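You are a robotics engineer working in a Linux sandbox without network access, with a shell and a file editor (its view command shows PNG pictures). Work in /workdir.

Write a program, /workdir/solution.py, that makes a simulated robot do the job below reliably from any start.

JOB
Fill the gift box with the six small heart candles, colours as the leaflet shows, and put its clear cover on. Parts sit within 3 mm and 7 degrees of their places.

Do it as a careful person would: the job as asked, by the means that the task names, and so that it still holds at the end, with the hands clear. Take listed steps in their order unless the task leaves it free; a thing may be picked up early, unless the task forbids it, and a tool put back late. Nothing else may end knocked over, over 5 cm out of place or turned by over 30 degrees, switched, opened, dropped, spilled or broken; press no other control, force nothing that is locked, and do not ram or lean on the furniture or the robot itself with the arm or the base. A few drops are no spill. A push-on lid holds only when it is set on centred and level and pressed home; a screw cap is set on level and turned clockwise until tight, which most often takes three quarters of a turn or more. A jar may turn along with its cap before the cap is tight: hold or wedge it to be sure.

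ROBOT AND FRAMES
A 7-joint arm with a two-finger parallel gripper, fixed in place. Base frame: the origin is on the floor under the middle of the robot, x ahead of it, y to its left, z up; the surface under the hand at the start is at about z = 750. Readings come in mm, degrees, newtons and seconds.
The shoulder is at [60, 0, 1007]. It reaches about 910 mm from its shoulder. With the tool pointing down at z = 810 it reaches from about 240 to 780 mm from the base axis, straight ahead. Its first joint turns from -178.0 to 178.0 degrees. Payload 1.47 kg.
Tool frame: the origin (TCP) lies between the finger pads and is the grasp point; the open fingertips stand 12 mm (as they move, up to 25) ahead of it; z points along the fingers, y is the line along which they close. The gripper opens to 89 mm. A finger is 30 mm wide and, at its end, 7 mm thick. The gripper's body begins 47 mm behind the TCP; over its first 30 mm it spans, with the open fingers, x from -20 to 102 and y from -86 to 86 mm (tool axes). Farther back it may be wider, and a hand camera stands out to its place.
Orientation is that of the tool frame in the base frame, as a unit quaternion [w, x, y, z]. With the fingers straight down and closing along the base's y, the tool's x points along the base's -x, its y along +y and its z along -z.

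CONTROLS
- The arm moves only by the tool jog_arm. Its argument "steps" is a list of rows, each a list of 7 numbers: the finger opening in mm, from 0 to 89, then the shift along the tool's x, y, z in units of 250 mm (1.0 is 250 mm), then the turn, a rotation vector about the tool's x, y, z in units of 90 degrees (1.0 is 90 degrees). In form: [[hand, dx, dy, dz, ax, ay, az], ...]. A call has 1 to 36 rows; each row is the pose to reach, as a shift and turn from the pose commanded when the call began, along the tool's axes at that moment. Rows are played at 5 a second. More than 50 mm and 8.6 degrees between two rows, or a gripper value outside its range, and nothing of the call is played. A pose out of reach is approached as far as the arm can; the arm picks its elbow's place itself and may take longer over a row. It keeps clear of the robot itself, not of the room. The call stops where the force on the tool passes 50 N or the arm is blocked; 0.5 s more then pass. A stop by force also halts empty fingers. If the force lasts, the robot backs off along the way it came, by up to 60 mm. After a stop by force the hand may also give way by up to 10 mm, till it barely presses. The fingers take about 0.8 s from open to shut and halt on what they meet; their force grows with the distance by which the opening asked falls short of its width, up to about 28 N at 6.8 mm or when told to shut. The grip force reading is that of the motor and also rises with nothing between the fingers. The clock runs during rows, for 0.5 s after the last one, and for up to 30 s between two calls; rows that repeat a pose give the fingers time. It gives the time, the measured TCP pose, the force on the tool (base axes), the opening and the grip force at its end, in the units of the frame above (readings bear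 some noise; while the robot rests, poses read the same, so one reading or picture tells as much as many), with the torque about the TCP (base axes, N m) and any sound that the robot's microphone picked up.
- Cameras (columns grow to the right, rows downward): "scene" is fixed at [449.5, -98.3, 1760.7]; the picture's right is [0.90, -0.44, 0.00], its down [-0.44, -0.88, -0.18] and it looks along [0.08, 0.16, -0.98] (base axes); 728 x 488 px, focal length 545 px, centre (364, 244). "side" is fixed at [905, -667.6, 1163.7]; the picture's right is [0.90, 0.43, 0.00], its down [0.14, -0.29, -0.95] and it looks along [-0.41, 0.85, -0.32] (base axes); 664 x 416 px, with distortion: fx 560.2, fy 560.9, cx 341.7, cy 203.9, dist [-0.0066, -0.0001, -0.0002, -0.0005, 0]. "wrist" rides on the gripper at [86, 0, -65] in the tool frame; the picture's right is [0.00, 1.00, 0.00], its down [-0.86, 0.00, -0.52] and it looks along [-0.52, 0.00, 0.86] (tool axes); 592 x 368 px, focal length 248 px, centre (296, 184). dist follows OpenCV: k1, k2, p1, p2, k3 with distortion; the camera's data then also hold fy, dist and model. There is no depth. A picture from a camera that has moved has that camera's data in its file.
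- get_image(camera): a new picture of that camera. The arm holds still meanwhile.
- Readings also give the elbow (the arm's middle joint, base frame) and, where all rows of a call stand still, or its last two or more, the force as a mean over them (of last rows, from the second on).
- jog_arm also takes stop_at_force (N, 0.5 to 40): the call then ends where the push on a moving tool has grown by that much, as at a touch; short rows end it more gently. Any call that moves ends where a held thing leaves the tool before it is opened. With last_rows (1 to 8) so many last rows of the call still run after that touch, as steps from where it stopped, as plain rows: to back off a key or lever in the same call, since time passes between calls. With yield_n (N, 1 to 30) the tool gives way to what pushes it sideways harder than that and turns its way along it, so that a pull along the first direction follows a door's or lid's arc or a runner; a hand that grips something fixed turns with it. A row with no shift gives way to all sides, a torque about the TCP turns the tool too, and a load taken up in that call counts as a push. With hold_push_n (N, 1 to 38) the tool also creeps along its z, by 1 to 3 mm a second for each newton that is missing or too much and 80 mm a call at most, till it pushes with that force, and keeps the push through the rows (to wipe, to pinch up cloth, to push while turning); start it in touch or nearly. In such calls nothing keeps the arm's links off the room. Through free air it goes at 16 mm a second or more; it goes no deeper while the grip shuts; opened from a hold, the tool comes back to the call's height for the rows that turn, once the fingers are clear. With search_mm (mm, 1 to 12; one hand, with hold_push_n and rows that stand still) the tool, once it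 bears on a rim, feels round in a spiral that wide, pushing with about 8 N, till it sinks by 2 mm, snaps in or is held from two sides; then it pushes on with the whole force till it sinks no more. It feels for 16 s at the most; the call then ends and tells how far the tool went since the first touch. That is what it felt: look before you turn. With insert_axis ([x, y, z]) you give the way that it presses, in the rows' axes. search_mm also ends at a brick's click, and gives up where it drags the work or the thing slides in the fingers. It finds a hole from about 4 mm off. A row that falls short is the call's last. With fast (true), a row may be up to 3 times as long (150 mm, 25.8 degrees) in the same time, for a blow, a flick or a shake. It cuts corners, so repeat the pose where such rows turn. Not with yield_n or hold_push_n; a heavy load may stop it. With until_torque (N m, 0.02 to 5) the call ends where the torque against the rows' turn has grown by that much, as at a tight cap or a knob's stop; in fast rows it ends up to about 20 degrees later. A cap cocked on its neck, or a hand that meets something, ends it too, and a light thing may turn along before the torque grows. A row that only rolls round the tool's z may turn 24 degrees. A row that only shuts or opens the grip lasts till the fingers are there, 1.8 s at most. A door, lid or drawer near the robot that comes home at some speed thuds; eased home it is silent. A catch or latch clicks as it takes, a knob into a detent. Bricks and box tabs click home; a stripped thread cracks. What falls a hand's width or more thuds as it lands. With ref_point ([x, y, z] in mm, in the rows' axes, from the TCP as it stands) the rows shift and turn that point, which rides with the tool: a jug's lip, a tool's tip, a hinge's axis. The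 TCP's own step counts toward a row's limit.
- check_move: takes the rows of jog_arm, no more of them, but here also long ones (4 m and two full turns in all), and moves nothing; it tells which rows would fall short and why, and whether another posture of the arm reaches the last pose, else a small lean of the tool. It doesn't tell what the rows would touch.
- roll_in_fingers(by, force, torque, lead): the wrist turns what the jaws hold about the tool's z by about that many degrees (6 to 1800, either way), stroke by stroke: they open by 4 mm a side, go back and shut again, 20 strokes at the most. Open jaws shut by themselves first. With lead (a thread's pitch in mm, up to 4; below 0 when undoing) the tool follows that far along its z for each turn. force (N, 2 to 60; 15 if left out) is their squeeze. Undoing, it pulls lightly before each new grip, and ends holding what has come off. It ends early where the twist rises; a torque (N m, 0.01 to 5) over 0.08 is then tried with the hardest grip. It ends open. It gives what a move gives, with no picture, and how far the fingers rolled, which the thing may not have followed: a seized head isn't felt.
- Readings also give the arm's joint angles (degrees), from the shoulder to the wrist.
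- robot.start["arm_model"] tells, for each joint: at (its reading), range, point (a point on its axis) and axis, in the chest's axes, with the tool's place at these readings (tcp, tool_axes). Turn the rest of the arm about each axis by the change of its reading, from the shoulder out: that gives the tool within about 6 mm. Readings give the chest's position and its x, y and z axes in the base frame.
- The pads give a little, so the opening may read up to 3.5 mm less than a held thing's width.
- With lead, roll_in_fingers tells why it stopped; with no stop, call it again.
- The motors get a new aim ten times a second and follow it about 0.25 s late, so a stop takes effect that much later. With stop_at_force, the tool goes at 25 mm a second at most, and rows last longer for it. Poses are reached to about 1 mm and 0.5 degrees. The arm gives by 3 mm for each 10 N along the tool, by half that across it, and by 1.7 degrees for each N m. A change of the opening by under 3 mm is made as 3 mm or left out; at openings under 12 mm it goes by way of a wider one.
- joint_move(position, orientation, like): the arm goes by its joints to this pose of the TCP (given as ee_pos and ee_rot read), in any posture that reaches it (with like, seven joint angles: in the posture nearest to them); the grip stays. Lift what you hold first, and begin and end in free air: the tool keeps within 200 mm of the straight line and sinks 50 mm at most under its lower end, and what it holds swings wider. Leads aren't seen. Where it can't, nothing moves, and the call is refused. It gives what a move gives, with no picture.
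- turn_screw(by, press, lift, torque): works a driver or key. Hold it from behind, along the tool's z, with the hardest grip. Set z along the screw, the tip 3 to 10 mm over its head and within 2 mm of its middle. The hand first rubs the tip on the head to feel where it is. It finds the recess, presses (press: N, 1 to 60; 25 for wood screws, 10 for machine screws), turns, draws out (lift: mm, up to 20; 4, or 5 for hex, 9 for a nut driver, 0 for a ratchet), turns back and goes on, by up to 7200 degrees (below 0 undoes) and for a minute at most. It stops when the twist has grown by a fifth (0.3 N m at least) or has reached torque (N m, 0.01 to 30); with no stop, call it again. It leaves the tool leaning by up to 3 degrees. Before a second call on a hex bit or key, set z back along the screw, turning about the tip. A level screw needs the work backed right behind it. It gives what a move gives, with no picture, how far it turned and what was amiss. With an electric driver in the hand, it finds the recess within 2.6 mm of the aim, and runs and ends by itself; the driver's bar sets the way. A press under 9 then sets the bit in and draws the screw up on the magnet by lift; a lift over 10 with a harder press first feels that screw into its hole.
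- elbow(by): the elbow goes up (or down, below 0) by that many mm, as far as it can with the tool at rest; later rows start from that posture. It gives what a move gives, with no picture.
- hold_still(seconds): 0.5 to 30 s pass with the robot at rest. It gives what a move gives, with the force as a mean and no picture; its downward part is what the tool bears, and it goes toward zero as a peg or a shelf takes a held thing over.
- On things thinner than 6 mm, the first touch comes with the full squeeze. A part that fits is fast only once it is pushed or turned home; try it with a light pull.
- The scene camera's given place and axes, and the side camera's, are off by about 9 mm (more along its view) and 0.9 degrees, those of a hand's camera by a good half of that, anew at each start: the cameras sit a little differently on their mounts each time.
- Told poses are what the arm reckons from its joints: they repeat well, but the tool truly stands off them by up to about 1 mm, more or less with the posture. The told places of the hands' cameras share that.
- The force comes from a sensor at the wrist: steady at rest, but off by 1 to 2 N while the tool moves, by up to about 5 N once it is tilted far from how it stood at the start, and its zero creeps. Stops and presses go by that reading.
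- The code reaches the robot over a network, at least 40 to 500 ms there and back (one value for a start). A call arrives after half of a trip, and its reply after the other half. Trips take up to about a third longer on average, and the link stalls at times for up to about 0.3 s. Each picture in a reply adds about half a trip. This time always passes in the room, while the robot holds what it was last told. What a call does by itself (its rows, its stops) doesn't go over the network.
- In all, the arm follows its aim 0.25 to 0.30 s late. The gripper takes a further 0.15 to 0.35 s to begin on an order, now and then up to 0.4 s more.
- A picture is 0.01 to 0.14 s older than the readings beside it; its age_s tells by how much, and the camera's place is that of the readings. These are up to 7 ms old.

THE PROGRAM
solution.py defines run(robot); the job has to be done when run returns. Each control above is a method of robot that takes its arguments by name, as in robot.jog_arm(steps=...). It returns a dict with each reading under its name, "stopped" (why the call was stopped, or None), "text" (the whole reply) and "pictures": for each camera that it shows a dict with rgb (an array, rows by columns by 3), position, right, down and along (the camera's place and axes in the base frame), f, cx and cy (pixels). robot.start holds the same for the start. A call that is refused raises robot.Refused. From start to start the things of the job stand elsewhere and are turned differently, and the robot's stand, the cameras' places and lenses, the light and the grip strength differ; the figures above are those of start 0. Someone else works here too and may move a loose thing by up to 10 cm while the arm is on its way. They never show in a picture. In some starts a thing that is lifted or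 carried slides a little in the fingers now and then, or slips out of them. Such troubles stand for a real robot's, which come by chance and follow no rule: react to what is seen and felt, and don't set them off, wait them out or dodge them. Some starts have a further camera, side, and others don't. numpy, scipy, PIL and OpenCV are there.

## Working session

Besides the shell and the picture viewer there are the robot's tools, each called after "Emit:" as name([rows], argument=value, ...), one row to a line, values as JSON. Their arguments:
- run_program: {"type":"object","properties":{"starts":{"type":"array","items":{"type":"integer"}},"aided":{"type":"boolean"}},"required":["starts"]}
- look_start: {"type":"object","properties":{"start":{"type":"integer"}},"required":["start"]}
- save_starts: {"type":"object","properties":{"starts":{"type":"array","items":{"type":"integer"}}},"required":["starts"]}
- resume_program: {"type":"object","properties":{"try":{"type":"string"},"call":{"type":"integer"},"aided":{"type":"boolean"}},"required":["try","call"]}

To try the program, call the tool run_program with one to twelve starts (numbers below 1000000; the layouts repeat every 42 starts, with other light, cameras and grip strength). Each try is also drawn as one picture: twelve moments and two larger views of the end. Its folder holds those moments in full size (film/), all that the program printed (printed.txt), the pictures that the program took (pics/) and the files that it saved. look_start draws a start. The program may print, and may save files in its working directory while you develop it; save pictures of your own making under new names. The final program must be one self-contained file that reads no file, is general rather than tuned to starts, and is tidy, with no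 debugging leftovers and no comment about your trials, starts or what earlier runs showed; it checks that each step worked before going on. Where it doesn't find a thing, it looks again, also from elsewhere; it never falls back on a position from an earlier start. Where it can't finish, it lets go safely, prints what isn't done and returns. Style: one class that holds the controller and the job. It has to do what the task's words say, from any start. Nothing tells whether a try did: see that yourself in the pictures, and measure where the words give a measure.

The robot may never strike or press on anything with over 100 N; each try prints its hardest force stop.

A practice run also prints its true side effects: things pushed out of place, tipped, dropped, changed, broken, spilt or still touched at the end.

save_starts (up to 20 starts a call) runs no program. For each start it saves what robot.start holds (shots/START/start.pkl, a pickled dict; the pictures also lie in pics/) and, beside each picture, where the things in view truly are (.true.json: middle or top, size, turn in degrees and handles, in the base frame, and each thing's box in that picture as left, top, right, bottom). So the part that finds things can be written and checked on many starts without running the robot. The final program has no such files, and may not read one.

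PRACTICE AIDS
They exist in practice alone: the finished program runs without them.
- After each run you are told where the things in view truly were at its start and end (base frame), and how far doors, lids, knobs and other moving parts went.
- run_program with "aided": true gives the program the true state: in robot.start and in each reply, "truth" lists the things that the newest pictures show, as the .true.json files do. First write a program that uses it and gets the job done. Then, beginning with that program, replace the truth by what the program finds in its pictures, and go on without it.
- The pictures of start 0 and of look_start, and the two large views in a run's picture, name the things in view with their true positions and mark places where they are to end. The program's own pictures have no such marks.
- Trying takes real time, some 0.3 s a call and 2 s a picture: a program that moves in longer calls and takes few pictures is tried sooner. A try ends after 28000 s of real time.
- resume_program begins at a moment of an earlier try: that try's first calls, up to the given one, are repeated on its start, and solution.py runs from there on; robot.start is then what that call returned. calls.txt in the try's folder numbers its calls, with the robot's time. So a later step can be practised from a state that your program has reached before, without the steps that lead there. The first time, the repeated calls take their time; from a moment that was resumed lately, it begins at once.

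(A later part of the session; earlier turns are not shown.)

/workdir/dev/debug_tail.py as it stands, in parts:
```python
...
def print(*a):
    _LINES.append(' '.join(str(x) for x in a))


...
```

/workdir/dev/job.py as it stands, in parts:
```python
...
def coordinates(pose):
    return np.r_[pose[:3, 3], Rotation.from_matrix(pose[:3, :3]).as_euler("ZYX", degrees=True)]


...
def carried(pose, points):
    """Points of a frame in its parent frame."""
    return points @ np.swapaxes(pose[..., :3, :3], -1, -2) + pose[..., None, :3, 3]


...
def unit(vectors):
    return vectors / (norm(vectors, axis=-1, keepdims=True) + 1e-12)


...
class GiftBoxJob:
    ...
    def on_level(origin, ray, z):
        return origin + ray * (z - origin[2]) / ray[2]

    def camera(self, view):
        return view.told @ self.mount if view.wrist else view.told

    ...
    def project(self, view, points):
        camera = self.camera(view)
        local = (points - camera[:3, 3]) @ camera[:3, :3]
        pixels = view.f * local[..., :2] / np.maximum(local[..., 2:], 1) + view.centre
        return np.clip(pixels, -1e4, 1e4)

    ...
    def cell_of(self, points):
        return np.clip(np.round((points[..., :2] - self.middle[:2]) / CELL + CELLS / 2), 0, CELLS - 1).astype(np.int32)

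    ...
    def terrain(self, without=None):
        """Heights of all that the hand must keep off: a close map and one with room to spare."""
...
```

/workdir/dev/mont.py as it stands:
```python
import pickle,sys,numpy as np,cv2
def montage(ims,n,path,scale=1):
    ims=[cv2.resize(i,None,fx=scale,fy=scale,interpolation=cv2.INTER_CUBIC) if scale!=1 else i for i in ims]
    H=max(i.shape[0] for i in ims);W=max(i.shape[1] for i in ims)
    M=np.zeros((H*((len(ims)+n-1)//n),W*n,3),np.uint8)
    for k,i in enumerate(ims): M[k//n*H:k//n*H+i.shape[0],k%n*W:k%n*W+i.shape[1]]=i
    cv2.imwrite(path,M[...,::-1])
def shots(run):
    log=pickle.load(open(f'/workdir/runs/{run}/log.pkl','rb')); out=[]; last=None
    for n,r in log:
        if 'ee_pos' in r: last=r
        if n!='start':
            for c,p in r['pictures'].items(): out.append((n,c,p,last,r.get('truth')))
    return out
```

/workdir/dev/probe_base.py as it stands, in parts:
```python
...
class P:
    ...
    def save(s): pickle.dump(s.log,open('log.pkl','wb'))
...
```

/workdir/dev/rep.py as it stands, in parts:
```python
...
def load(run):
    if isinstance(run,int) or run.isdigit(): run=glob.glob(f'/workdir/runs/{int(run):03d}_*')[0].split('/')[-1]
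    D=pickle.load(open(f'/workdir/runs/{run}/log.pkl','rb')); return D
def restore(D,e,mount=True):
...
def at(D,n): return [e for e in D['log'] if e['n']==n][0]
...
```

```bash
cd /workdir/dev && cat t24.py; cat t23.py; cat rep.py; ls ../runs/024_start69; tail -40 ../runs/024_start69/debug.txt | cut -c1-220
```

```text
from rep import *
from multiprocessing import Pool
def one(r):
    D=load(r); e=[e for e in D['log'] if e['step']=='approach'][0]; J,v=restore(D,e); L=J.leaflet.pose; Li=inv(L)
    first=[t for t in D['log'][0]['truth'] if 'candle' in t['name']]
    P=np.array([t['centre'] for t in first],float)
    far=norm(P[:,:2]-J.middle[:2],axis=1).max(); Q=carried(Li,P)
    rng=np.random.default_rng(0); res=[]
    p=Q[Q[:,1].argmax()]
    J.stand_by=None
    for k in range(8):
        while 1:
            a=rng.uniform(0,np.pi); q=p[:2]+rng.uniform(60,100)*np.array([np.cos(a),np.sin(a)])
            if q[1]<125 and (q[0]<-345-40 or q[1]<-45-30): break
        c=J.thing('red',L@pose_of(*q,0,rng.uniform(0,360))); c.sure=True; J.candles=[c]
        J.table|=J.footprint(carried(c.pose,at_height(rectangle(71,71),0)))
        try: g=J.choose([c],J.goal(J.pockets[4])); o='A' if c.askew else 'R' if g.rest is not None else 'D'
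        except RuntimeError: o='-'
        res.append(o+str(q.round().astype(int).tolist())+'r%d'%norm(c.pose[:2,3]-J.shoulder[:2]) if o=='-' else o)
    return r,int(far),p[:2].round(),' '.join(res)
if __name__=='__main__':
    R=[d.split('/')[-1] for d in sorted(glob.glob('/workdir/runs/02[23]_*'))]
    with Pool(2) as P:
        for o in P.map(one,R): print(*o)
from rep import *
from multiprocessing import Pool
def one(r):
    D=load(r); e=D['log'][-1]; J,v=restore(D,e); Li=inv(J.leaflet.pose); L=J.leaflet.pose
    out=[r]
    tab=cv2.morphologyEx(D['table'],cv2.MORPH_OPEN,np.ones((5,5)))
    P=carried(Li,J.cells[tab>0]); out.append([int(P[abs(P[:,0]-x)<10,1].max(initial=-999)) for x in (-540,-500,-460,-420,-380,120,160)])
    hits=[]
    for e in D['log']:
        if e['held'] or (e['wrist'] and np.allclose(e['mount'],np.eye(4))): continue
        J,v=restore(D,e)
        if J.leaflet.pose is None: J.leaflet.pose=L
        def note(view,colour,spot,exact):
            ring = spot + heart(24)[0] * 2.2
            ground = np.maximum(view.classes["table"], view.classes["pale"]) * view.open
            g=J.sample(ground, J.project(view, ring)).mean()
            if g<.1 or J.behind(spot)<=70: return
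            p=J.find(view,colour,spot,12,rough=True)
            hits.append((e['n'],'w' if exact else 's',colour,carried(Li,spot[None])[0,:2].round().tolist(),round(float(g),2),None if p is None else round(float(J.support(view,colour,p)),2)))
        J.note_candle=note; J.track_candles(v,e['wrist'])
    return out,hits
if __name__=='__main__':
    R=[d.split('/')[-1] for d in sorted(glob.glob('/workdir/runs/02[123]_*'))]
    with Pool(2) as P:
        for out,hits in P.map(one,R):
            print(*out,len(hits),sorted([h for h in hits if h[-1]],key=lambda h:-h[-1])[:4])
import sys,pickle,glob,numpy as np,cv2
from types import SimpleNamespace
import job as JB
from job import *
from mont import montage
np.set_printoptions(precision=1,suppress=True,linewidth=200)
def load(run):
    if isinstance(run,int) or run.isdigit(): run=glob.glob(f'/workdir/runs/{int(run):03d}_*')[0].split('/')[-1]
    D=pickle.load(open(f'/workdir/runs/{run}/log.pkl','rb')); return D
def restore(D,e,mount=True):
    J=GiftBoxJob(SimpleNamespace(start=D['start'],Refused=KeyError)); J.state=e['state']; J.mount=e['mount']; J.calibrated=not np.allclose(e['mount'],np.eye(4))
    T=[J.thing(k,p) for k,p,s,h in e['things']]
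    for t,x in zip(T,e['things']): t.sure=x[2]
    for t,x in zip(T,e.get('more',[])): t.askew,t.seen_from=x
    J.box,J.cover,J.leaflet=T[:3]; J.candles=T[3:]; J.seat.filled=e['covered']; J.table=D['table'].copy()
    J.pockets=[J.place(c,x,y,POCKET_FLOOR) for c,(x,y) in zip(e['plan'] or [],POCKETS)]
    for p,f in zip(J.pockets,e['filled']): p.filled=f
    if e['held']:
        k,p,s,h=e['held']; J.held=J.cover if k=='cover' else J.thing(k,p); J.held.taken=J.held.in_hand=h
    p=dict(e['picture']); p['rgb']=cv2.imdecode(p['rgb'],1)
    v=J.view_of(p,e['wrist']); v.rgb=p['rgb']
    return J,v
def at(D,n): return [e for e in D['log'] if e['n']==n][0]
def draw(J,v,kind,pose,K=4,size=560,base=None,reach=1,text=''):
    E=J.outline(kind,(inv(pose)@J.camera(v))[:3,3]); u=J.project(v,carried(pose,E[:,:3])); m=J.match(v,kind,pose,reach)
    c=J.project(v,carried(pose,np.array([[0,0,dict(box=19,cover=42).get(kind,12.)]])))[0]
    M=np.array([[K,0,size/2-K*c[0]],[0,K,size/2-K*c[1]]],float)
    src=v.rgb if base is None else base
    src=(src*(0.6+0.4*v.open[...,None])).astype(np.uint8)
    im=cv2.warpAffine(src,M,(size,size),flags=cv2.INTER_CUBIC)
    for p in u: cv2.circle(im,tuple(np.round(M@[*p,1]).astype(int)),1,(255,255,0),-1)
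    for p in m.pixels: cv2.circle(im,tuple(np.round(M@[*p,1]).astype(int)),1,(0,255,0),-1)
    cv2.putText(im,f'{text} sup{m.support:.2f} sight{m.sight:.2f}',(5,15),0,.5,(255,255,255))
    return im
def truth_pose(J,e,kind,near):
    name=dict(box='heart gift box').get(kind,kind)
    t=min([t for t in e['truth'] if name in t['name']],key=lambda t:norm(np.array(t['centre'])-near))
    return pose_of(*t['centre'][:2],t['centre'][2]-dict(box=9,cover=30).get(kind,12),t['yaw']),t
calls.txt
debug.txt
film
film.png
log.pkl
pics
printed.txt
solution.py
  hover purple[581.5 414.9   0.  134.5   0.    0. ] err[-0.5  0.9  0. ] yaw0.5 tilt0
  [114] lower(pick) left -0.2 [0.6 0.1]
Setback with the purple candle: the fingers did not close on it
  [118] lower(pick) left 0.1 [0.2 0.1]
  [120] MOVED small purple heart candle [657.0, 471.0, 762.0] 129.0 tilt 0
  EXAMINE [120, 122, 124] near [657.3 470.8] ('purple[657.6 469.9   0.6 127.8   3.8   1.7] err[ 0.4 -0.3  0.6] yaw-1.2 tilt0', 'lean 4', [0.88, 0.88, 0.85]) 2.4s
  [124] confirm 3 other purple[581.5 414.9   0.  134.5   0.    0. ] err[-75.5 -56.1   0. ] yaw5.5 tilt0
Setback with the purple candle: it is out of reach
  [127] lower(pick) left 0.0 [0. 0.]
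Setback with the purple candle: there is no place to look from
  [132] lower(confirm) left 0.1 [-0.2  0. ]
  EXAMINE [134, 136, 138] near [657.3 471.1] ('purple[660.  473.3   2.7 128.   -1.4 -13.2] err[1.  0.4 2.4] yaw-1.0 tilt0', 'lean 13', [0.94, 0.88, 0.96]) 2.7s
  [138] confirm 3 sure purple[660.  473.3   2.7 128.   -1.4 -13.2] err[1.  0.4 2.4] yaw-1.0 tilt0
Setback with the purple candle: it is out of reach
  [141] lower(confirm) left -0.1 [-0.1 -0.1]
  EXAMINE [143, 145, 147] near [657.6 471.7] ('purple[660.2 473.2   2.2 127.9  -0.2 -12.8] err[1.2 0.6 1.9] yaw-1.1 tilt0', 'lean 13', [0.92, 0.9, 0.89]) 2.5s
  [147] confirm 3 sure purple[660.2 473.2   2.2 127.9  -0.2 -12.8] err[1.2 0.6 1.9] yaw-1.1 tilt0
Setback with the purple candle: it is out of reach
  [150] lower(confirm) left -0.2 [0.  0.1]
  EXAMINE [152, 154, 156] near [657.5 470.9] ('purple[660.3 473.3   2.6 127.8  -0.5 -13.7] err[1.1 0.5 2.2] yaw-1.2 tilt0', 'lean 14', [0.9, 0.88, 0.93]) 2.5s
  [156] confirm 3 sure purple[660.3 473.3   2.6 127.8  -0.5 -13.7] err[1.1 0.5 2.2] yaw-1.2 tilt0
Setback with the purple candle: it is out of reach
  [158] lower(confirm) left 0.0 [0. 0.]
  EXAMINE [160, 162, 164] near [657.1 470.9] ('purple[659.9 473.    2.3 127.9  -0.3 -12.6] err[0.8 0.4 2. ] yaw-1.1 tilt0', 'lean 13', [0.95, 0.9, 0.94]) 2.4s
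  [164] confirm 3 sure purple[659.9 473.    2.3 127.9  -0.3 -12.6] err[0.8 0.4 2. ] yaw-1.1 tilt0
Setback with the purple candle: it is out of reach
  [167] lower(confirm) left -0.1 [0. 0.]
  EXAMINE [169, 171, 173] near [657.3 471.5] ('purple[659.9 473.1   2.3 127.9   0.4 -11.8] err[0.9 0.6 2.1] yaw-1.1 tilt0', 'lean 12', [0.94, 0.9, 0.91]) 2.6s
  [173] confirm 3 sure purple[659.9 473.1   2.3 127.9   0.4 -11.8] err[0.9 0.6 2.1] yaw-1.1 tilt0
Setback with the purple candle: it is out of reach
  [176] lower(confirm) left -0.1 [0. 0.]
  [177] SITS False [ 0.  0. -0.] sup0.00/0.00 [ 0.8  0.8 -0.5] yaw-0.3 tilt0 t 307.9
  [177] SITS False [ 0.  0. -0.] sup0.00/0.00 [ 0.4  0.2 -0.5] yaw-0.3 tilt0 t 307.9
  [177] SITS False [-0.  0. -0.] sup0.00/0.00 [ 0.   0.5 -0.5] yaw-0.3 tilt0 t 307.9
  [177] SITS False [-0.  0. -0.] sup0.00/0.00 [ 1.1  0.4 -0.5] yaw-0.3 tilt0 t 307.9
  [177] SITS False [ 0.  0. -0.] sup0.00/0.00 [ 1.7  0.8 -0.5] yaw-0.3 tilt0 t 307.9
Stopped: the arm did not reach its goal
  [181] lower(sits) left -0.1 [0. 0.]
Not done: 1 of the candles, and the cover.
calls 182 clock 318.2 cpu 65
```

```bash
cd /workdir/dev && cat debug_tail.py; cat build.sh; ls ../runs/024_start69/pics | tail -30
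```

```text
# ======== development wrapper (not part of the final program) ========
import warnings as _w; _w.filterwarnings('ignore', 'Gimbal')
import pickle as _pk, time as _time, traceback as _tb, builtins as _bi
np.set_printoptions(precision=1, suppress=True, linewidth=200)
_LINES = []
VERBOSE = False
DROPS = 0


def print(*a):
    _LINES.append(' '.join(str(x) for x in a))


class _Spy:
    def __init__(s, robot):
        s._r = robot; s.start = robot.start; s.Refused = robot.Refused; s.n = 0; s.truth = robot.start.get('truth'); s.clock = 0; s.pos = robot.start['ee_pos']
        s.known = [(t['name'], t['centre'], t['yaw']) for t in s.truth or [] if 'yaw' in t]

    def __getattr__(s, name):
        def call(**kw):
            s.n += 1
            r = getattr(s._r, name)(**kw)
            if 'truth' in r:
                s.truth = r['truth']
                if name == 'get_image':
                    for t in [t for t in s.truth if 'yaw' in t]:
                        if not any(k == t['name'] and norm(np.subtract(c, t['centre'])) < 4 and abs((y - t['yaw'] + 180) % 360 - 180) < 6 for k, c, y in s.known):
                            if sum(k == t['name'] for k, c, y in s.known) >= 1 + ('candle' in t['name']) and norm(np.subtract(t['centre'], s.pos)) > 60 and not (t['tilt'] == 0 and t['centre'][2] in (771, 785)):
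                                print(f"  [{s.n}] MOVED", t['name'], t['centre'], t['yaw'], 'tilt', t['tilt'])
                            s.known.append((t['name'], t['centre'], t['yaw']))
            if 'clock' in r:
                s.clock = r['clock']; s.pos = r['ee_pos']
                if VERBOSE or (r['stopped'] and 'as much as was asked' not in r['stopped']) or name != 'jog_arm':
                    print(f"  [{s.n}] {name} n={len(kw.get('steps', []))} t={r['clock']} pos={r['ee_pos']} w={r['grip_width']} F={r['contact_force']} q={np.round(r['joint angles']).astype(int).tolist()} {(r['stopped'] or '')[:70]}")
                for word in ('thud', 'click', 'crack', 'sound', 'heard'):
                    if word in r['text']: print('  SOUND', [l for l in r['text'].split('\n') if word in l]); break
            return r
        return call


class _Debug(GiftBoxJob):
    def __init__(s, robot):
        s.log = []; s.step = ''; s.drops = {}
        super().__init__(robot)
        s.rng = np.random.default_rng(int(abs(robot.start['ee_pos'][0]) * 10) + DROPS)

    def view_of(s, picture, wrist):
        v = super().view_of(picture, wrist); v.n = s.robot.n
        p = dict(picture); p['rgb'] = cv2.imencode('.png', np.asarray(picture['rgb']))[1]
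        snap = lambda t: (t.kind, t.pose, t.sure, t.in_hand)
        s.log.append(dict(n=s.robot.n, step=s.step, picture=p, wrist=wrist, state={k: x for k, x in s.state.items() if k not in ('pictures', 'truth')},
                          truth=s.robot.truth, mount=s.mount, things=[snap(t) for t in (s.box, s.cover, s.leaflet, *s.candles)], more=[(t.askew, t.seen_from) for t in (s.box, s.cover, s.leaflet, *s.candles)],
                          held=s.held and snap(s.held), filled=[p.filled for p in s.pockets], covered=s.seat.filled, plan=[p.kind for p in s.pockets]))
        return v

    def versus(s, kind, pose):
        c = coordinates(pose); c[2] -= TABLE
        name = dict(box='heart gift box').get(kind, kind)
        ts = [t for t in s.robot.truth or [] if name in t['name']]
        if not ts: return f"{kind}{c}"
        mid = carried(pose, np.array([[0, 0, dict(box=9.5, cover=30).get(kind, 12)]]))[0]
        t = min(ts, key=lambda t: norm(mid - t['centre']))
        return f"{kind}{c} err{mid - t['centre']} yaw{(c[3] - t['yaw'] + 180) % 360 - 180:.1f} tilt{t['tilt']}"

    def calibrate(s, *a):
        super().calibrate(*a)
        print('CAL', s.calibrated, np.round(coordinates(s.mount), 2).tolist(), s.versus('box', s.box.pose), 'leaflet', s.leaflet.sure, s.leaflet.pose is not None and coordinates(s.leaflet.pose))
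        for t in (s.cover, *s.candles):
            if t.pose is not None: print('   ', t.sure, s.versus(t.kind, t.pose))

    def survey(s, found):
        print(f'[{s.robot.n}] SURVEY' if s.calibrated else 'survey'); return super().survey(found)

    def confirm(s, thing, *a):
        n = len(s.log); step, s.step = s.step, 'confirm'; super().confirm(thing, *a); s.step = step
        print(f'  [{s.robot.n}] confirm', len(s.log) - n, 'sure' if thing.sure else 'other', s.versus(thing.kind, thing.pose))

    def find_askew(s, views, kind, near):
        t = _time.process_time(); p = super().find_askew(views, kind, near)
        print(f'  EXAMINE {[v.n for v in views]} near {near[:2]}', p is not None and (s.versus(kind, p), f'lean {lean_of(p):.0f}', [round(float(s.support(v, kind, p)), 2) for v in views]), f'{_time.process_time() - t:.1f}s')
        return p

    def choose(s, things, goal):
        t = _time.process_time(); g = super().choose(things, goal)
        print(f'[{s.robot.n}] CHOOSE', g.thing.kind, coordinates(g.thing.pose)[[0, 1, 3]], 'grip', coordinates(g.pose)[2:5], 'stage', None if g.rest is None else coordinates(g.rest)[[0, 1, 3]], f'{_time.process_time() - t:.1f}s')
        return g

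    def pick(s, grip):
        s.step = 'pick'; print('  hover', s.versus(grip.thing.kind, grip.thing.pose))
        super().pick(grip); print('  held w', s.state['grip_width'], 'vs plan', coordinates(grip.pose @ s.held.in_hand))

    def held_pose(s, view):
        before = view.hand @ s.held.in_hand
        p = super().held_pose(view); k = s.held.kind
        print(f'  [{s.robot.n}] inhand', 'same' if np.allclose(before, p) else f'CHANGE{coordinates(inv(before) @ p)}', f'sup{s.support(view, k, before):.2f}>{s.support(view, k, p):.2f}', k, s.versus(k, p).split('err')[-1], '| box', s.versus('box', s.box.pose).split('err')[-1], f"{s.support(view, 'box', s.box.pose):.2f}")
        return p

    def lower(s, goal, *a):
        r = super().lower(goal, *a); print(f'  [{s.robot.n}] lower({s.step}) left {r:.1f}', (s.hand - goal)[:2, 3]); return r

    def insert(s, place):
        s.step = 'insert'
        key = id(place)
        if DROPS and key not in s.drops:
            # practice only: let the part fall somewhere near the end of its way, to exercise the recovery
            s.drops[key] = 1
            goal = raised(s.goal(place), 30) @ inv(s.held.in_hand)
            hands = s.route(s.hand, goal, s.terrain(s.held), s.state['grip_width'], s.load())
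            rows = s.subdivide([s.unwound(h) for h in hands], 4)
            left = norm(rows[:, :2] - rows[-1, :2], axis=1); want = s.rng.uniform(0, 200 if place is s.seat else 90) if s.rng.random() < 0.75 else s.rng.uniform(0, left[0])
            j = int(np.argmax(left <= want)); k = int(np.argmin(norm(hands[:, :3, 3] - rows[j, :3], axis=1)))
            s.run_through(list(hands[1:k]) + [pose_of(*rows[j])] if k < 2 or norm(hands[k - 1, :3, 3] - rows[j, :3]) < 48 and apart(hands[k - 1], pose_of(*rows[j]))[1] < 8.5 else list(hands[1:k + 1]))
            held, s.held = s.held, None
            s.set_fingers(s.state['grip_width'] + 12); s.held = held
            print(f'  [{s.robot.n}] INJECTED drop {want:.0f} before', coordinates(inv(s.box.pose) @ s.hand @ held.in_hand)[:4])
            s.lose()
        return super().insert(place)

    def approach(s, *a):
        s.step = 'approach'; r = super().approach(*a)
        if not r: print(f'  [{s.robot.n}] NOT THERE')
        return r

    def put_down(s, *a):
        s.step = 'put_down'; return super().put_down(*a)

    def verify(s, places):
        s.step = 'sits'; return super().verify(places)

    def sits(s, view, place):
        r = super().sits(view, place); kind = place.kind
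        p = s.fit(kind, s.goal(place), [view], FLAT, 3); m = s.match(view, kind, p, 2)
        print(f'  [{s.robot.n}] SITS', r, coordinates(inv(s.goal(place)) @ p)[[0, 1, 3]], f'sup{m.support:.2f}/{m.sight:.2f}', s.versus(kind, p).split('err')[-1], 't', s.robot.clock)
        return r


def run(robot):
    job = _Debug(_Spy(robot))
    try:
        job.work()
    except Exception:
        print(_tb.format_exc())
    finally:
        _pk.dump(dict(start={k: v for k, v in robot.start.items() if k != 'truth'}, log=job.log, table=job.table), open('log.pkl', 'wb'))
        print('calls', job.robot.n, 'clock', job.robot.clock, 'cpu', round(_time.process_time()))
        open('debug.txt', 'w').write('\n'.join(_LINES) + '\n')
        _bi.print(_LINES[-2][-300:], _LINES[-1])
#!/bin/bash
cd /workdir/dev
if [ "$1" = final ]; then cp job.py ../solution.py; else cat job.py debug_tail.py > ../solution.py; fi
[ "$1" = verbose ] && sed -i 's/^VERBOSE = False/VERBOSE = True/' ../solution.py
[ "$1" = drops ] && sed -i "s/^DROPS = 0/DROPS = ${2:-1}/" ../solution.py
python -c "import ast;ast.parse(open('/workdir/solution.py').read())" && wc -l ../solution.py
163_wrist.json
163_wrist.png
165_wrist.json
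165_wrist.png
171_wrist.json
171_wrist.png
173_wrist.json
173_wrist.png
175_wrist.json
175_wrist.png
181_wrist.json
181_wrist.png
183_wrist.json
183_wrist.png
185_wrist.json
185_wrist.png
190_wrist.json
190_wrist.png
192_wrist.json
192_wrist.png
194_wrist.json
194_wrist.png
200_wrist.json
200_wrist.png
202_wrist.json
202_wrist.png
204_wrist.json
204_wrist.png
209_wrist.json
209_wrist.png
```

View /workdir/runs/024_start69/film.png

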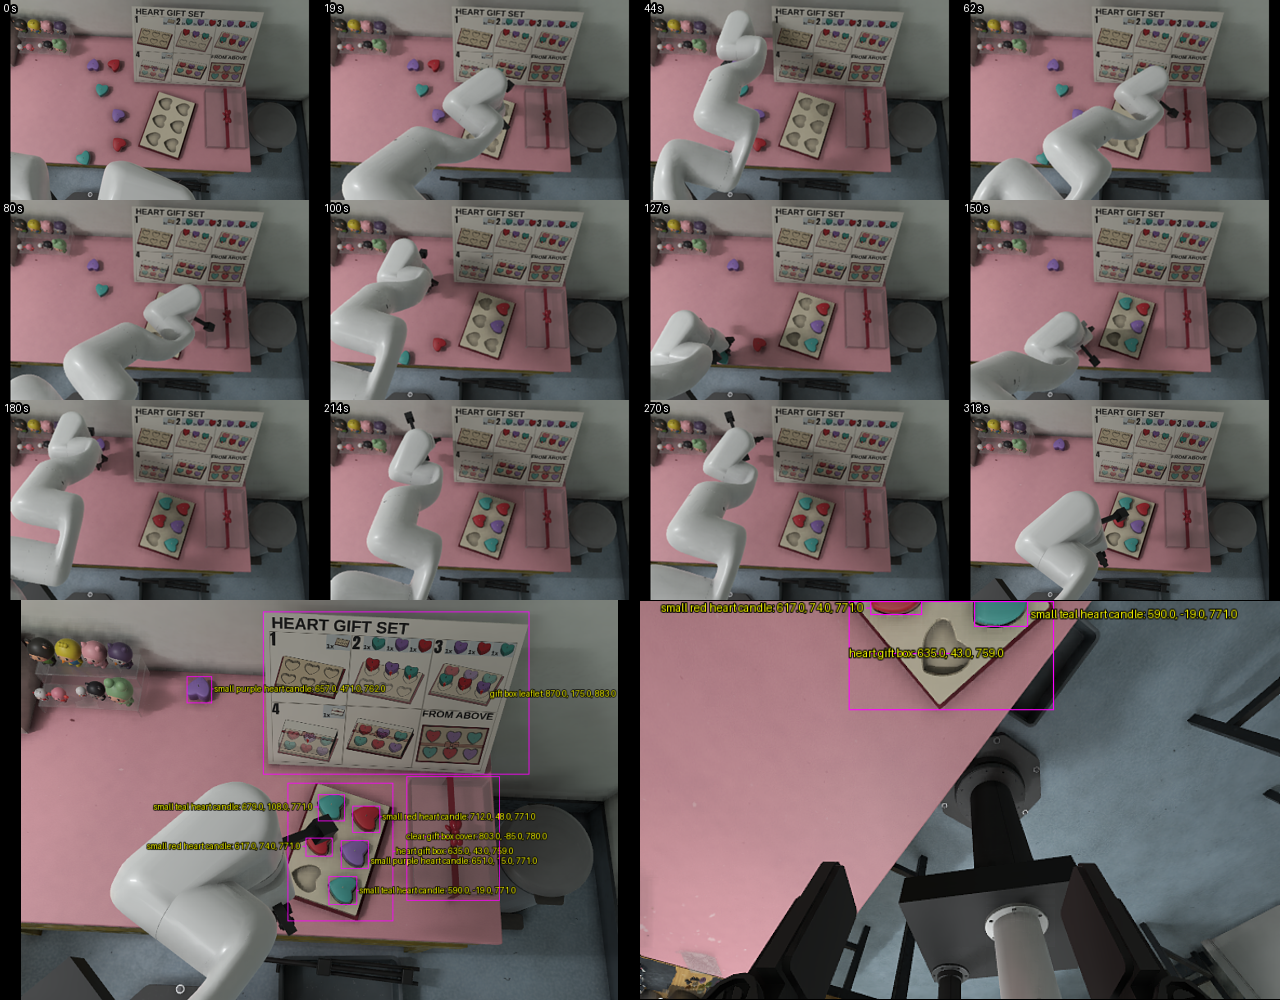

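```bash
cd /workdir/dev && cat > t25.py <<'E'
from rep import *
D=load('024_start69')
ims=[]
for n in (120,122,124,134,136,138):
    e=at(D,n); J,v=restore(D,e); im=v.rgb.copy(); cv2.putText(im,str(n),(5,20),0,.7,(255,255,0)); ims.append(im)
    print(n,coordinates(v.hand),e['state']['joint angles'])
print(coordinates(J.leaflet.pose), J.shoulder, carried(inv(J.leaflet.pose),np.array([[657,471,750.]])))
from PIL import Image
Image.fromarray(np.vstack([np.hstack(ims[:2]),np.hstack(ims[2:4]),np.hstack(ims[4:])])).save('v/a.png')
E
OMP_NUM_THREADS=1 python t25.py; tail -12 ../runs/024_start69/calls.txt | cut -c1-200
```

```text
120 [574.3 400.9 906.3  68.6   0.2  -0.2] [25.9, 41.1, 18.6, 70.2, -12.9, 70.7, -24.2]
122 [576.4 482.4 878.   -6.6 -29.8  -0.2] [55.8, 40.7, -9.8, 81.5, -26.4, 44.0, 72.9]
124 [646.4 389.6 879.1  83.2 -30.   -0.2] [-5.5, 50.2, 46.7, 83.1, -13.0, 40.9, -51.0]
134 [625.9 396.2 878.5  68.3 -30.   -0.1] [-2.5, 41.7, 41.2, 95.2, -12.9, 28.0, -32.8]
136 [576.8 482.3 878.   -6.6 -30.1  -0.8] [46.3, 40.9, 3.8, 80.1, -38.0, 48.0, 78.9]
138 [626.5 396.2 879.   68.7 -30.2  -0.2] [-2.7, 41.7, 41.4, 95.1, -12.7, 28.1, -33.4]
[926.3  41.5 750.  -44.5   0.    0. ] [  60.1    0.1 1007.1] [[-493.2  117.3    0. ]]
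171 295.5 s get_image
172 297.0 s jog_arm
173 297.0 s get_image
174 306.2 s jog_arm
175 307.1 s jog_arm
176 307.9 s jog_arm
177 308.0 s get_image
178 312.6 s jog_arm
179 314.0 s jog_arm
180 314.8 s jog_arm
181 315.7 s jog_arm
182 318.2 s jog_arm
```

View /workdir/dev/v/a.png

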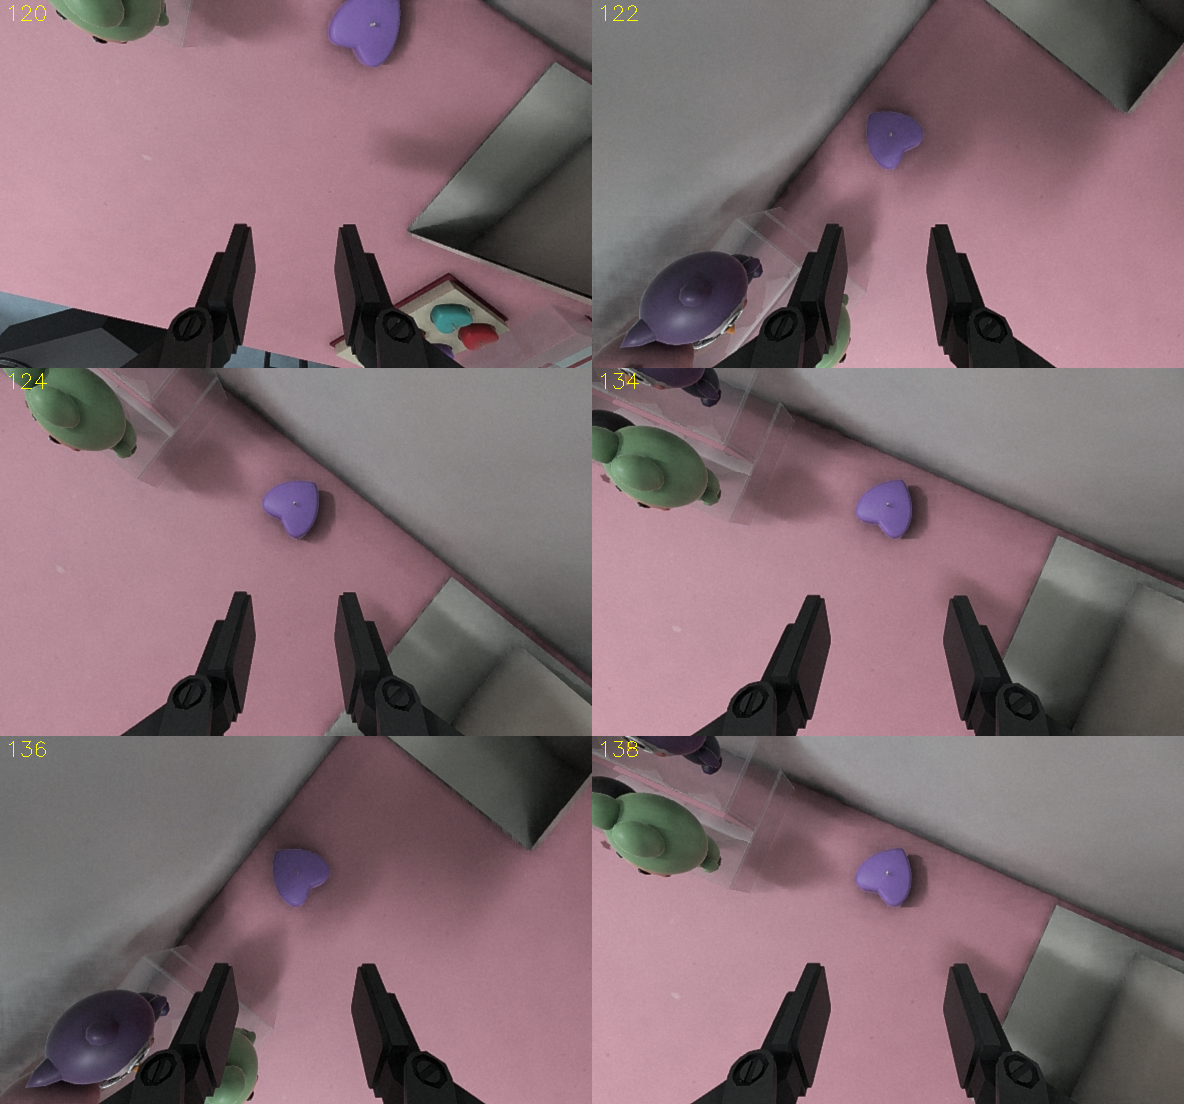

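```bash
cd /workdir/dev && ls ../runs/024_start69/ ../runs/024_start69/film; cat ../runs/024_start69/printed.txt | tail -20 | cut -c1-300; grep -n "" ../runs/024_start69/debug.txt | sed -n 1,30p | cut -c1-220
```

```text
../runs/024_start69/:
calls.txt
debug.txt
film
film.png
log.pkl
pics
printed.txt
solution.py

../runs/024_start69/film:
00_0s.png
01_19s.png
02_44s.png
03_62s.png
04_80s.png
05_100s.png
06_127s.png
07_150s.png
08_180s.png
09_214s.png
10_270s.png
11_318s.png
Not done: 1 of the candles, and the cover. calls 182 clock 318.2 cpu 65
1:survey
2:  [1] joint_move n=0 t=3.3 pos=[261.0, -261.8, 1019.8] w=88.9 F=[-0.1, 0.0, 0.0] q=[-53, -29, 0, 135, 0, 74, 0] 
3:  [3] joint_move n=0 t=7.9 pos=[529.1, 102.3, 1019.5] w=88.9 F=[-0.2, -0.2, 0.2] q=[6, 0, 6, 108, 0, 72, 0] 
4:CAL True [0.24, 0.05, 1.65, -0.04, -0.14, 0.8] box[ 635.7   43.5    0.  -151.3    0.     0. ] err[0.7 0.5 0.5] yaw-0.3 tilt0 leaflet False [904.1  39.3 750.  -44.9   0.    0. ]
5:    False cover[784.2 -85.1   0.   46.4   0.    0. ] err[-18.8  -0.1   0. ] yaw-179.6 tilt0
6:    False red[646.  358.1   0.   93.1   0.    0. ] err[ 1.  -0.9  0. ] yaw1.1 tilt0
7:    True red[ 456.6  110.4    0.  -178.6    0.     0. ] err[1.6 0.4 0. ] yaw0.4 tilt0
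8:    False purple[561.7 410.6   0.  133.6   0.    0. ] err[-20.3  -3.4   0. ] yaw-0.4 tilt0
9:    True purple[522.9 193.9   0.  175.8   0.    0. ] err[ 1.9 -0.1  0. ] yaw0.8 tilt0
10:    False teal[334.2 148.    0.  -10.    0.    0. ] err[1.2 1.  0. ] yaw-0.0 tilt0
11:    False teal[539.8 308.    0.  -60.5   0.    0. ] err[2.8 1.  0. ] yaw-7.5 tilt0
12:The leaflet shows red, purple, teal behind teal, red, purple
13:  [16] confirm 1 sure red[644.3 358.9   0.   91.6   0.    0. ] err[-0.7 -0.1  0. ] yaw-0.4 tilt0
14:[16] CHOOSE red [644.3 358.9  91.6] grip [36.1 80.   0. ] stage None 0.4s
15:  hover red[645.2 358.6   0.   91.6   0.    0. ] err[ 0.2 -0.4  0. ] yaw-0.4 tilt0
16:  [20] lower(pick) left -0.5 [-0.4  0.3]
17:  held w 46.4 vs plan [ 0.2 -0.3  0.3 -0.  -0.  -0.2]
18:  [26] inhand same sup0.84>0.84 red [ 1.6 -0.2  0.1] yaw-0.2 tilt0 | box [0.8 1.1 0. ] yaw-0.4 tilt0 0.92
19:  [29] inhand same sup0.91>0.91 red [0.7 0.4 0. ] yaw-0.1 tilt0 | box [0.6 1.5 0. ] yaw-0.4 tilt0 0.96
20:  [31] lower(insert) left 3.4 [ 0.5 -0.3]
21:  [34] SITS True [ 0.  -0.2  0.2] sup0.90/0.68 [0.9 1.2 0. ] yaw-0.2 tilt0 t 63.9
22:[34] CHOOSE purple [521.2 195.4 172.7] grip [36.1 90.   0. ] stage None 0.2s
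23:  hover purple[521.5 194.6   0.  173.9   0.    0. ] err[0.5 0.6 0. ] yaw-1.1 tilt0
24:  [38] lower(pick) left 1.1 [-0.6  0.6]
25:  held w 46.9 vs plan [ 0.2  1.4 -1.   0.8  0.1 -0. ]
26:  [43] inhand CHANGE[ 0.4 -0.4  0.  -0.3  0.2 -0.6] sup0.83>0.92 purple [ 0.7  0.7 -0.1] yaw0.3 tilt0 | box [ 0.6  1.3 -0.3] yaw-0.4 tilt0 0.98
27:  [46] inhand same sup0.88>0.88 purple [0.7 0.6 0.1] yaw0.3 tilt1 | box [ 0.9  1.2 -0.3] yaw-0.3 tilt0 0.95
28:  [48] lower(insert) left 3.8 [0.3 0.1]
29:  [51] SITS True [-0.3 -1.1 -0. ] sup0.86/0.69 [ 0.1  1.3 -0.8] yaw-0.3 tilt0 t 85.9
30:  [53] confirm 1 sure teal[332.9 147.5   0.  -10.8   0.    0. ] err[-0.1  0.5  0. ] yaw-0.8 tilt0
```

```bash
cd /workdir/dev && cat > t26.py <<'E'
from rep import *
from PIL import Image
R=[d.split('/')[-1] for d in sorted(glob.glob('/workdir/runs/02[34]_*'))]
ims=[]
for r in R[:24]:
    D=load(r); e=D['log'][-1]; J,v=restore(D,e); L=J.leaflet.pose
    gx,gy=np.meshgrid(np.arange(-750,250,2.5),np.arange(260,-340,-2.5))
    P=carried(L,np.c_[gx.ravel(),gy.ravel(),0*gx.ravel()]); c=J.cell_of(P)
    t=D['table'][c[:,1],c[:,0]].reshape(gx.shape)
    T=J.terrain(); h=T.close[c[:,1],c[:,0]].reshape(gx.shape)
    im=np.dstack([t*200,np.clip(h,0,255)*(h<600),t*0]).astype(np.uint8); im[abs(gy-138)<1.3]=(0,0,255); im[abs(gy-160)<1.3]=(90,90,255)
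    im=np.ascontiguousarray(im); cv2.putText(im,r,(3,235),0,.4,(255,255,255)); ims.append(im)
while len(ims)%4: ims.append(0*ims[0])
Image.fromarray(np.vstack([np.hstack(ims[i:i+4]) for i in range(0,len(ims),4)])).save('v/a.png')
E
OMP_NUM_THREADS=1 python t26.py
```

```text
(no output)
```

View /workdir/dev/v/a.png

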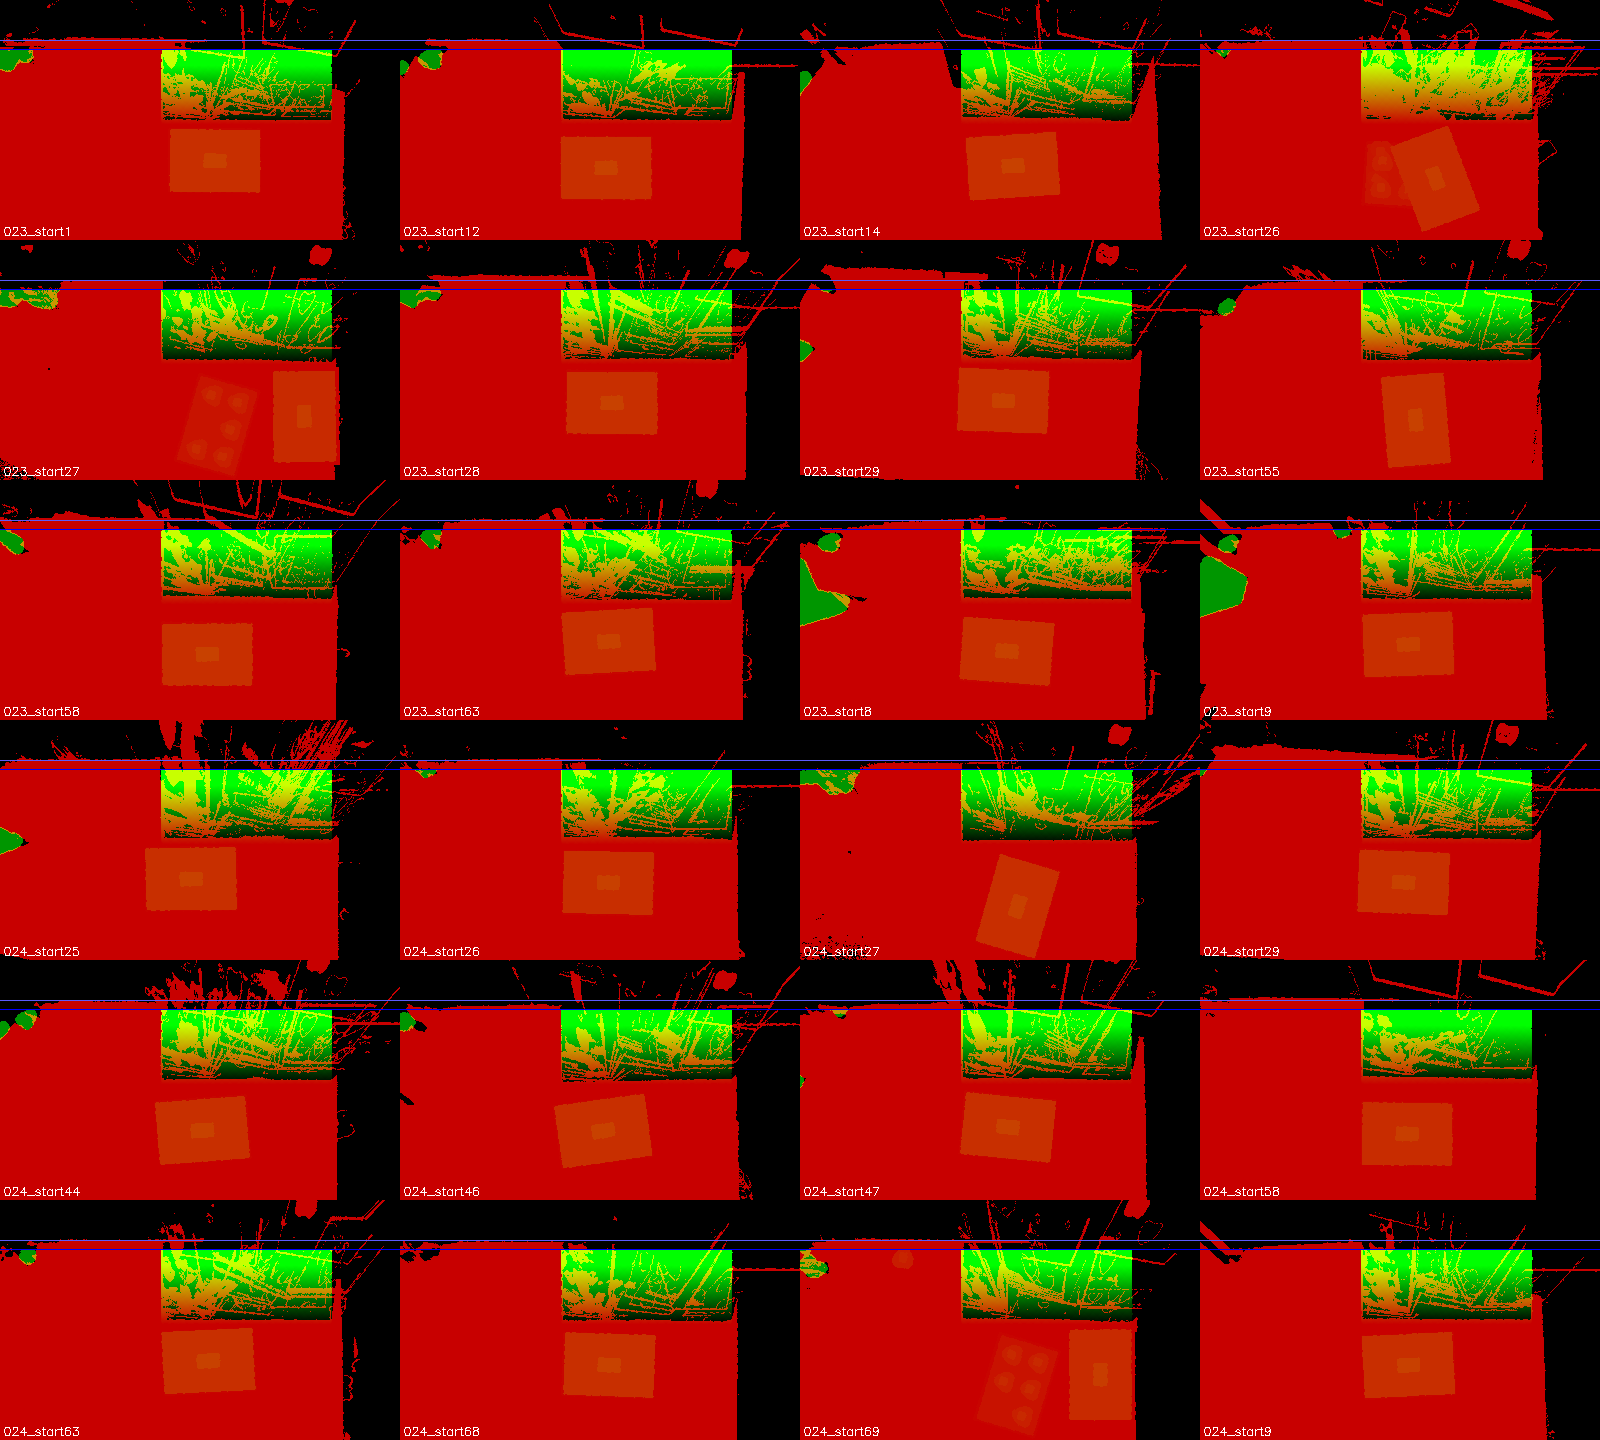

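```bash
cd /workdir/dev && cat > t27.py <<'E'
from rep import *
from PIL import Image
D=load('024_start69')
def ray(n,u):
    J,v=restore(D,at(D,n)); C=J.camera(v); return C[:3,3],unit(C[:3,:3]@np.r_[(np.array(u)-v.centre)/v.f,1]),inv(J.leaflet.pose),J
def ground(n,u):
    o,d,Li,J=ray(n,u); return carried(Li,J.on_level(o,d,750)[None])[0]
def tri(*obs):
    A=np.zeros((3,3)); b=np.zeros(3)
    for n,u in obs:
        o,d,Li,J=ray(n,u); M=np.eye(3)-np.outer(d,d); A+=M; b+=M@o
    return carried(Li,np.linalg.solve(A,b)[None])[0]
print(ground(134,(157,156)),ground(124,(142,116)),ground(120,(186,46)),ground(134,(203,52)))
print('wall',ground(134,(300,100)),ground(134,(450,163)),ground(124,(300,75)))
print('leaflet side',ground(134,(466,168)),ground(120,(410,231)),ground(120,(556,63)))
# rack in the scene pictures, drawn with a guess
ims=[]
for r in [d.split('/')[-1] for d in sorted(glob.glob('/workdir/runs/024_*'))]:
    D=load(r); J,v=restore(D,D['log'][-1]); L=J.leaflet.pose
    J,v=restore(D,D['log'][0])
    im=np.ascontiguousarray(cv2.resize(v.rgb,None,fx=2,fy=2,interpolation=cv2.INTER_CUBIC))
    for z,col in ((0,(255,255,0)),(130,(0,255,0))):
        u=J.project(v,carried(L,np.array([(-590,160,z),(-590,30,z),(-850,30,z),(-850,160,z)],float)))*2
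        cv2.polylines(im,[np.int32(u)],True,col,1)
    c=np.int32(J.project(v,carried(L,np.array([(-650,80,60.)])))[0]*2)
    im=cv2.warpAffine(im,np.array([[1,0,200-c[0]],[0,1,150-c[1]]],float),(400,300)); cv2.putText(im,r,(3,290),0,.5,(255,255,255)); ims.append(im)
Image.fromarray(np.vstack([np.hstack(ims[i:i+4]) for i in range(0,len(ims),4)])).save('v/a.png')
E
OMP_NUM_THREADS=1 python t27.py
```

```text
[-604.5   54.4    0. ] [-616.7   47.9    0. ] [-611.6   49.8    0. ] [-602.3  158.     0. ]
wall [-503.9  152.     0. ] [-355.8  152.1    0. ] [-525.3  165.7    0. ]
leaflet side [-340.6  153.5    0. ] [-338.1  -37.1    0. ] [-337.7  153.8    0. ]
```

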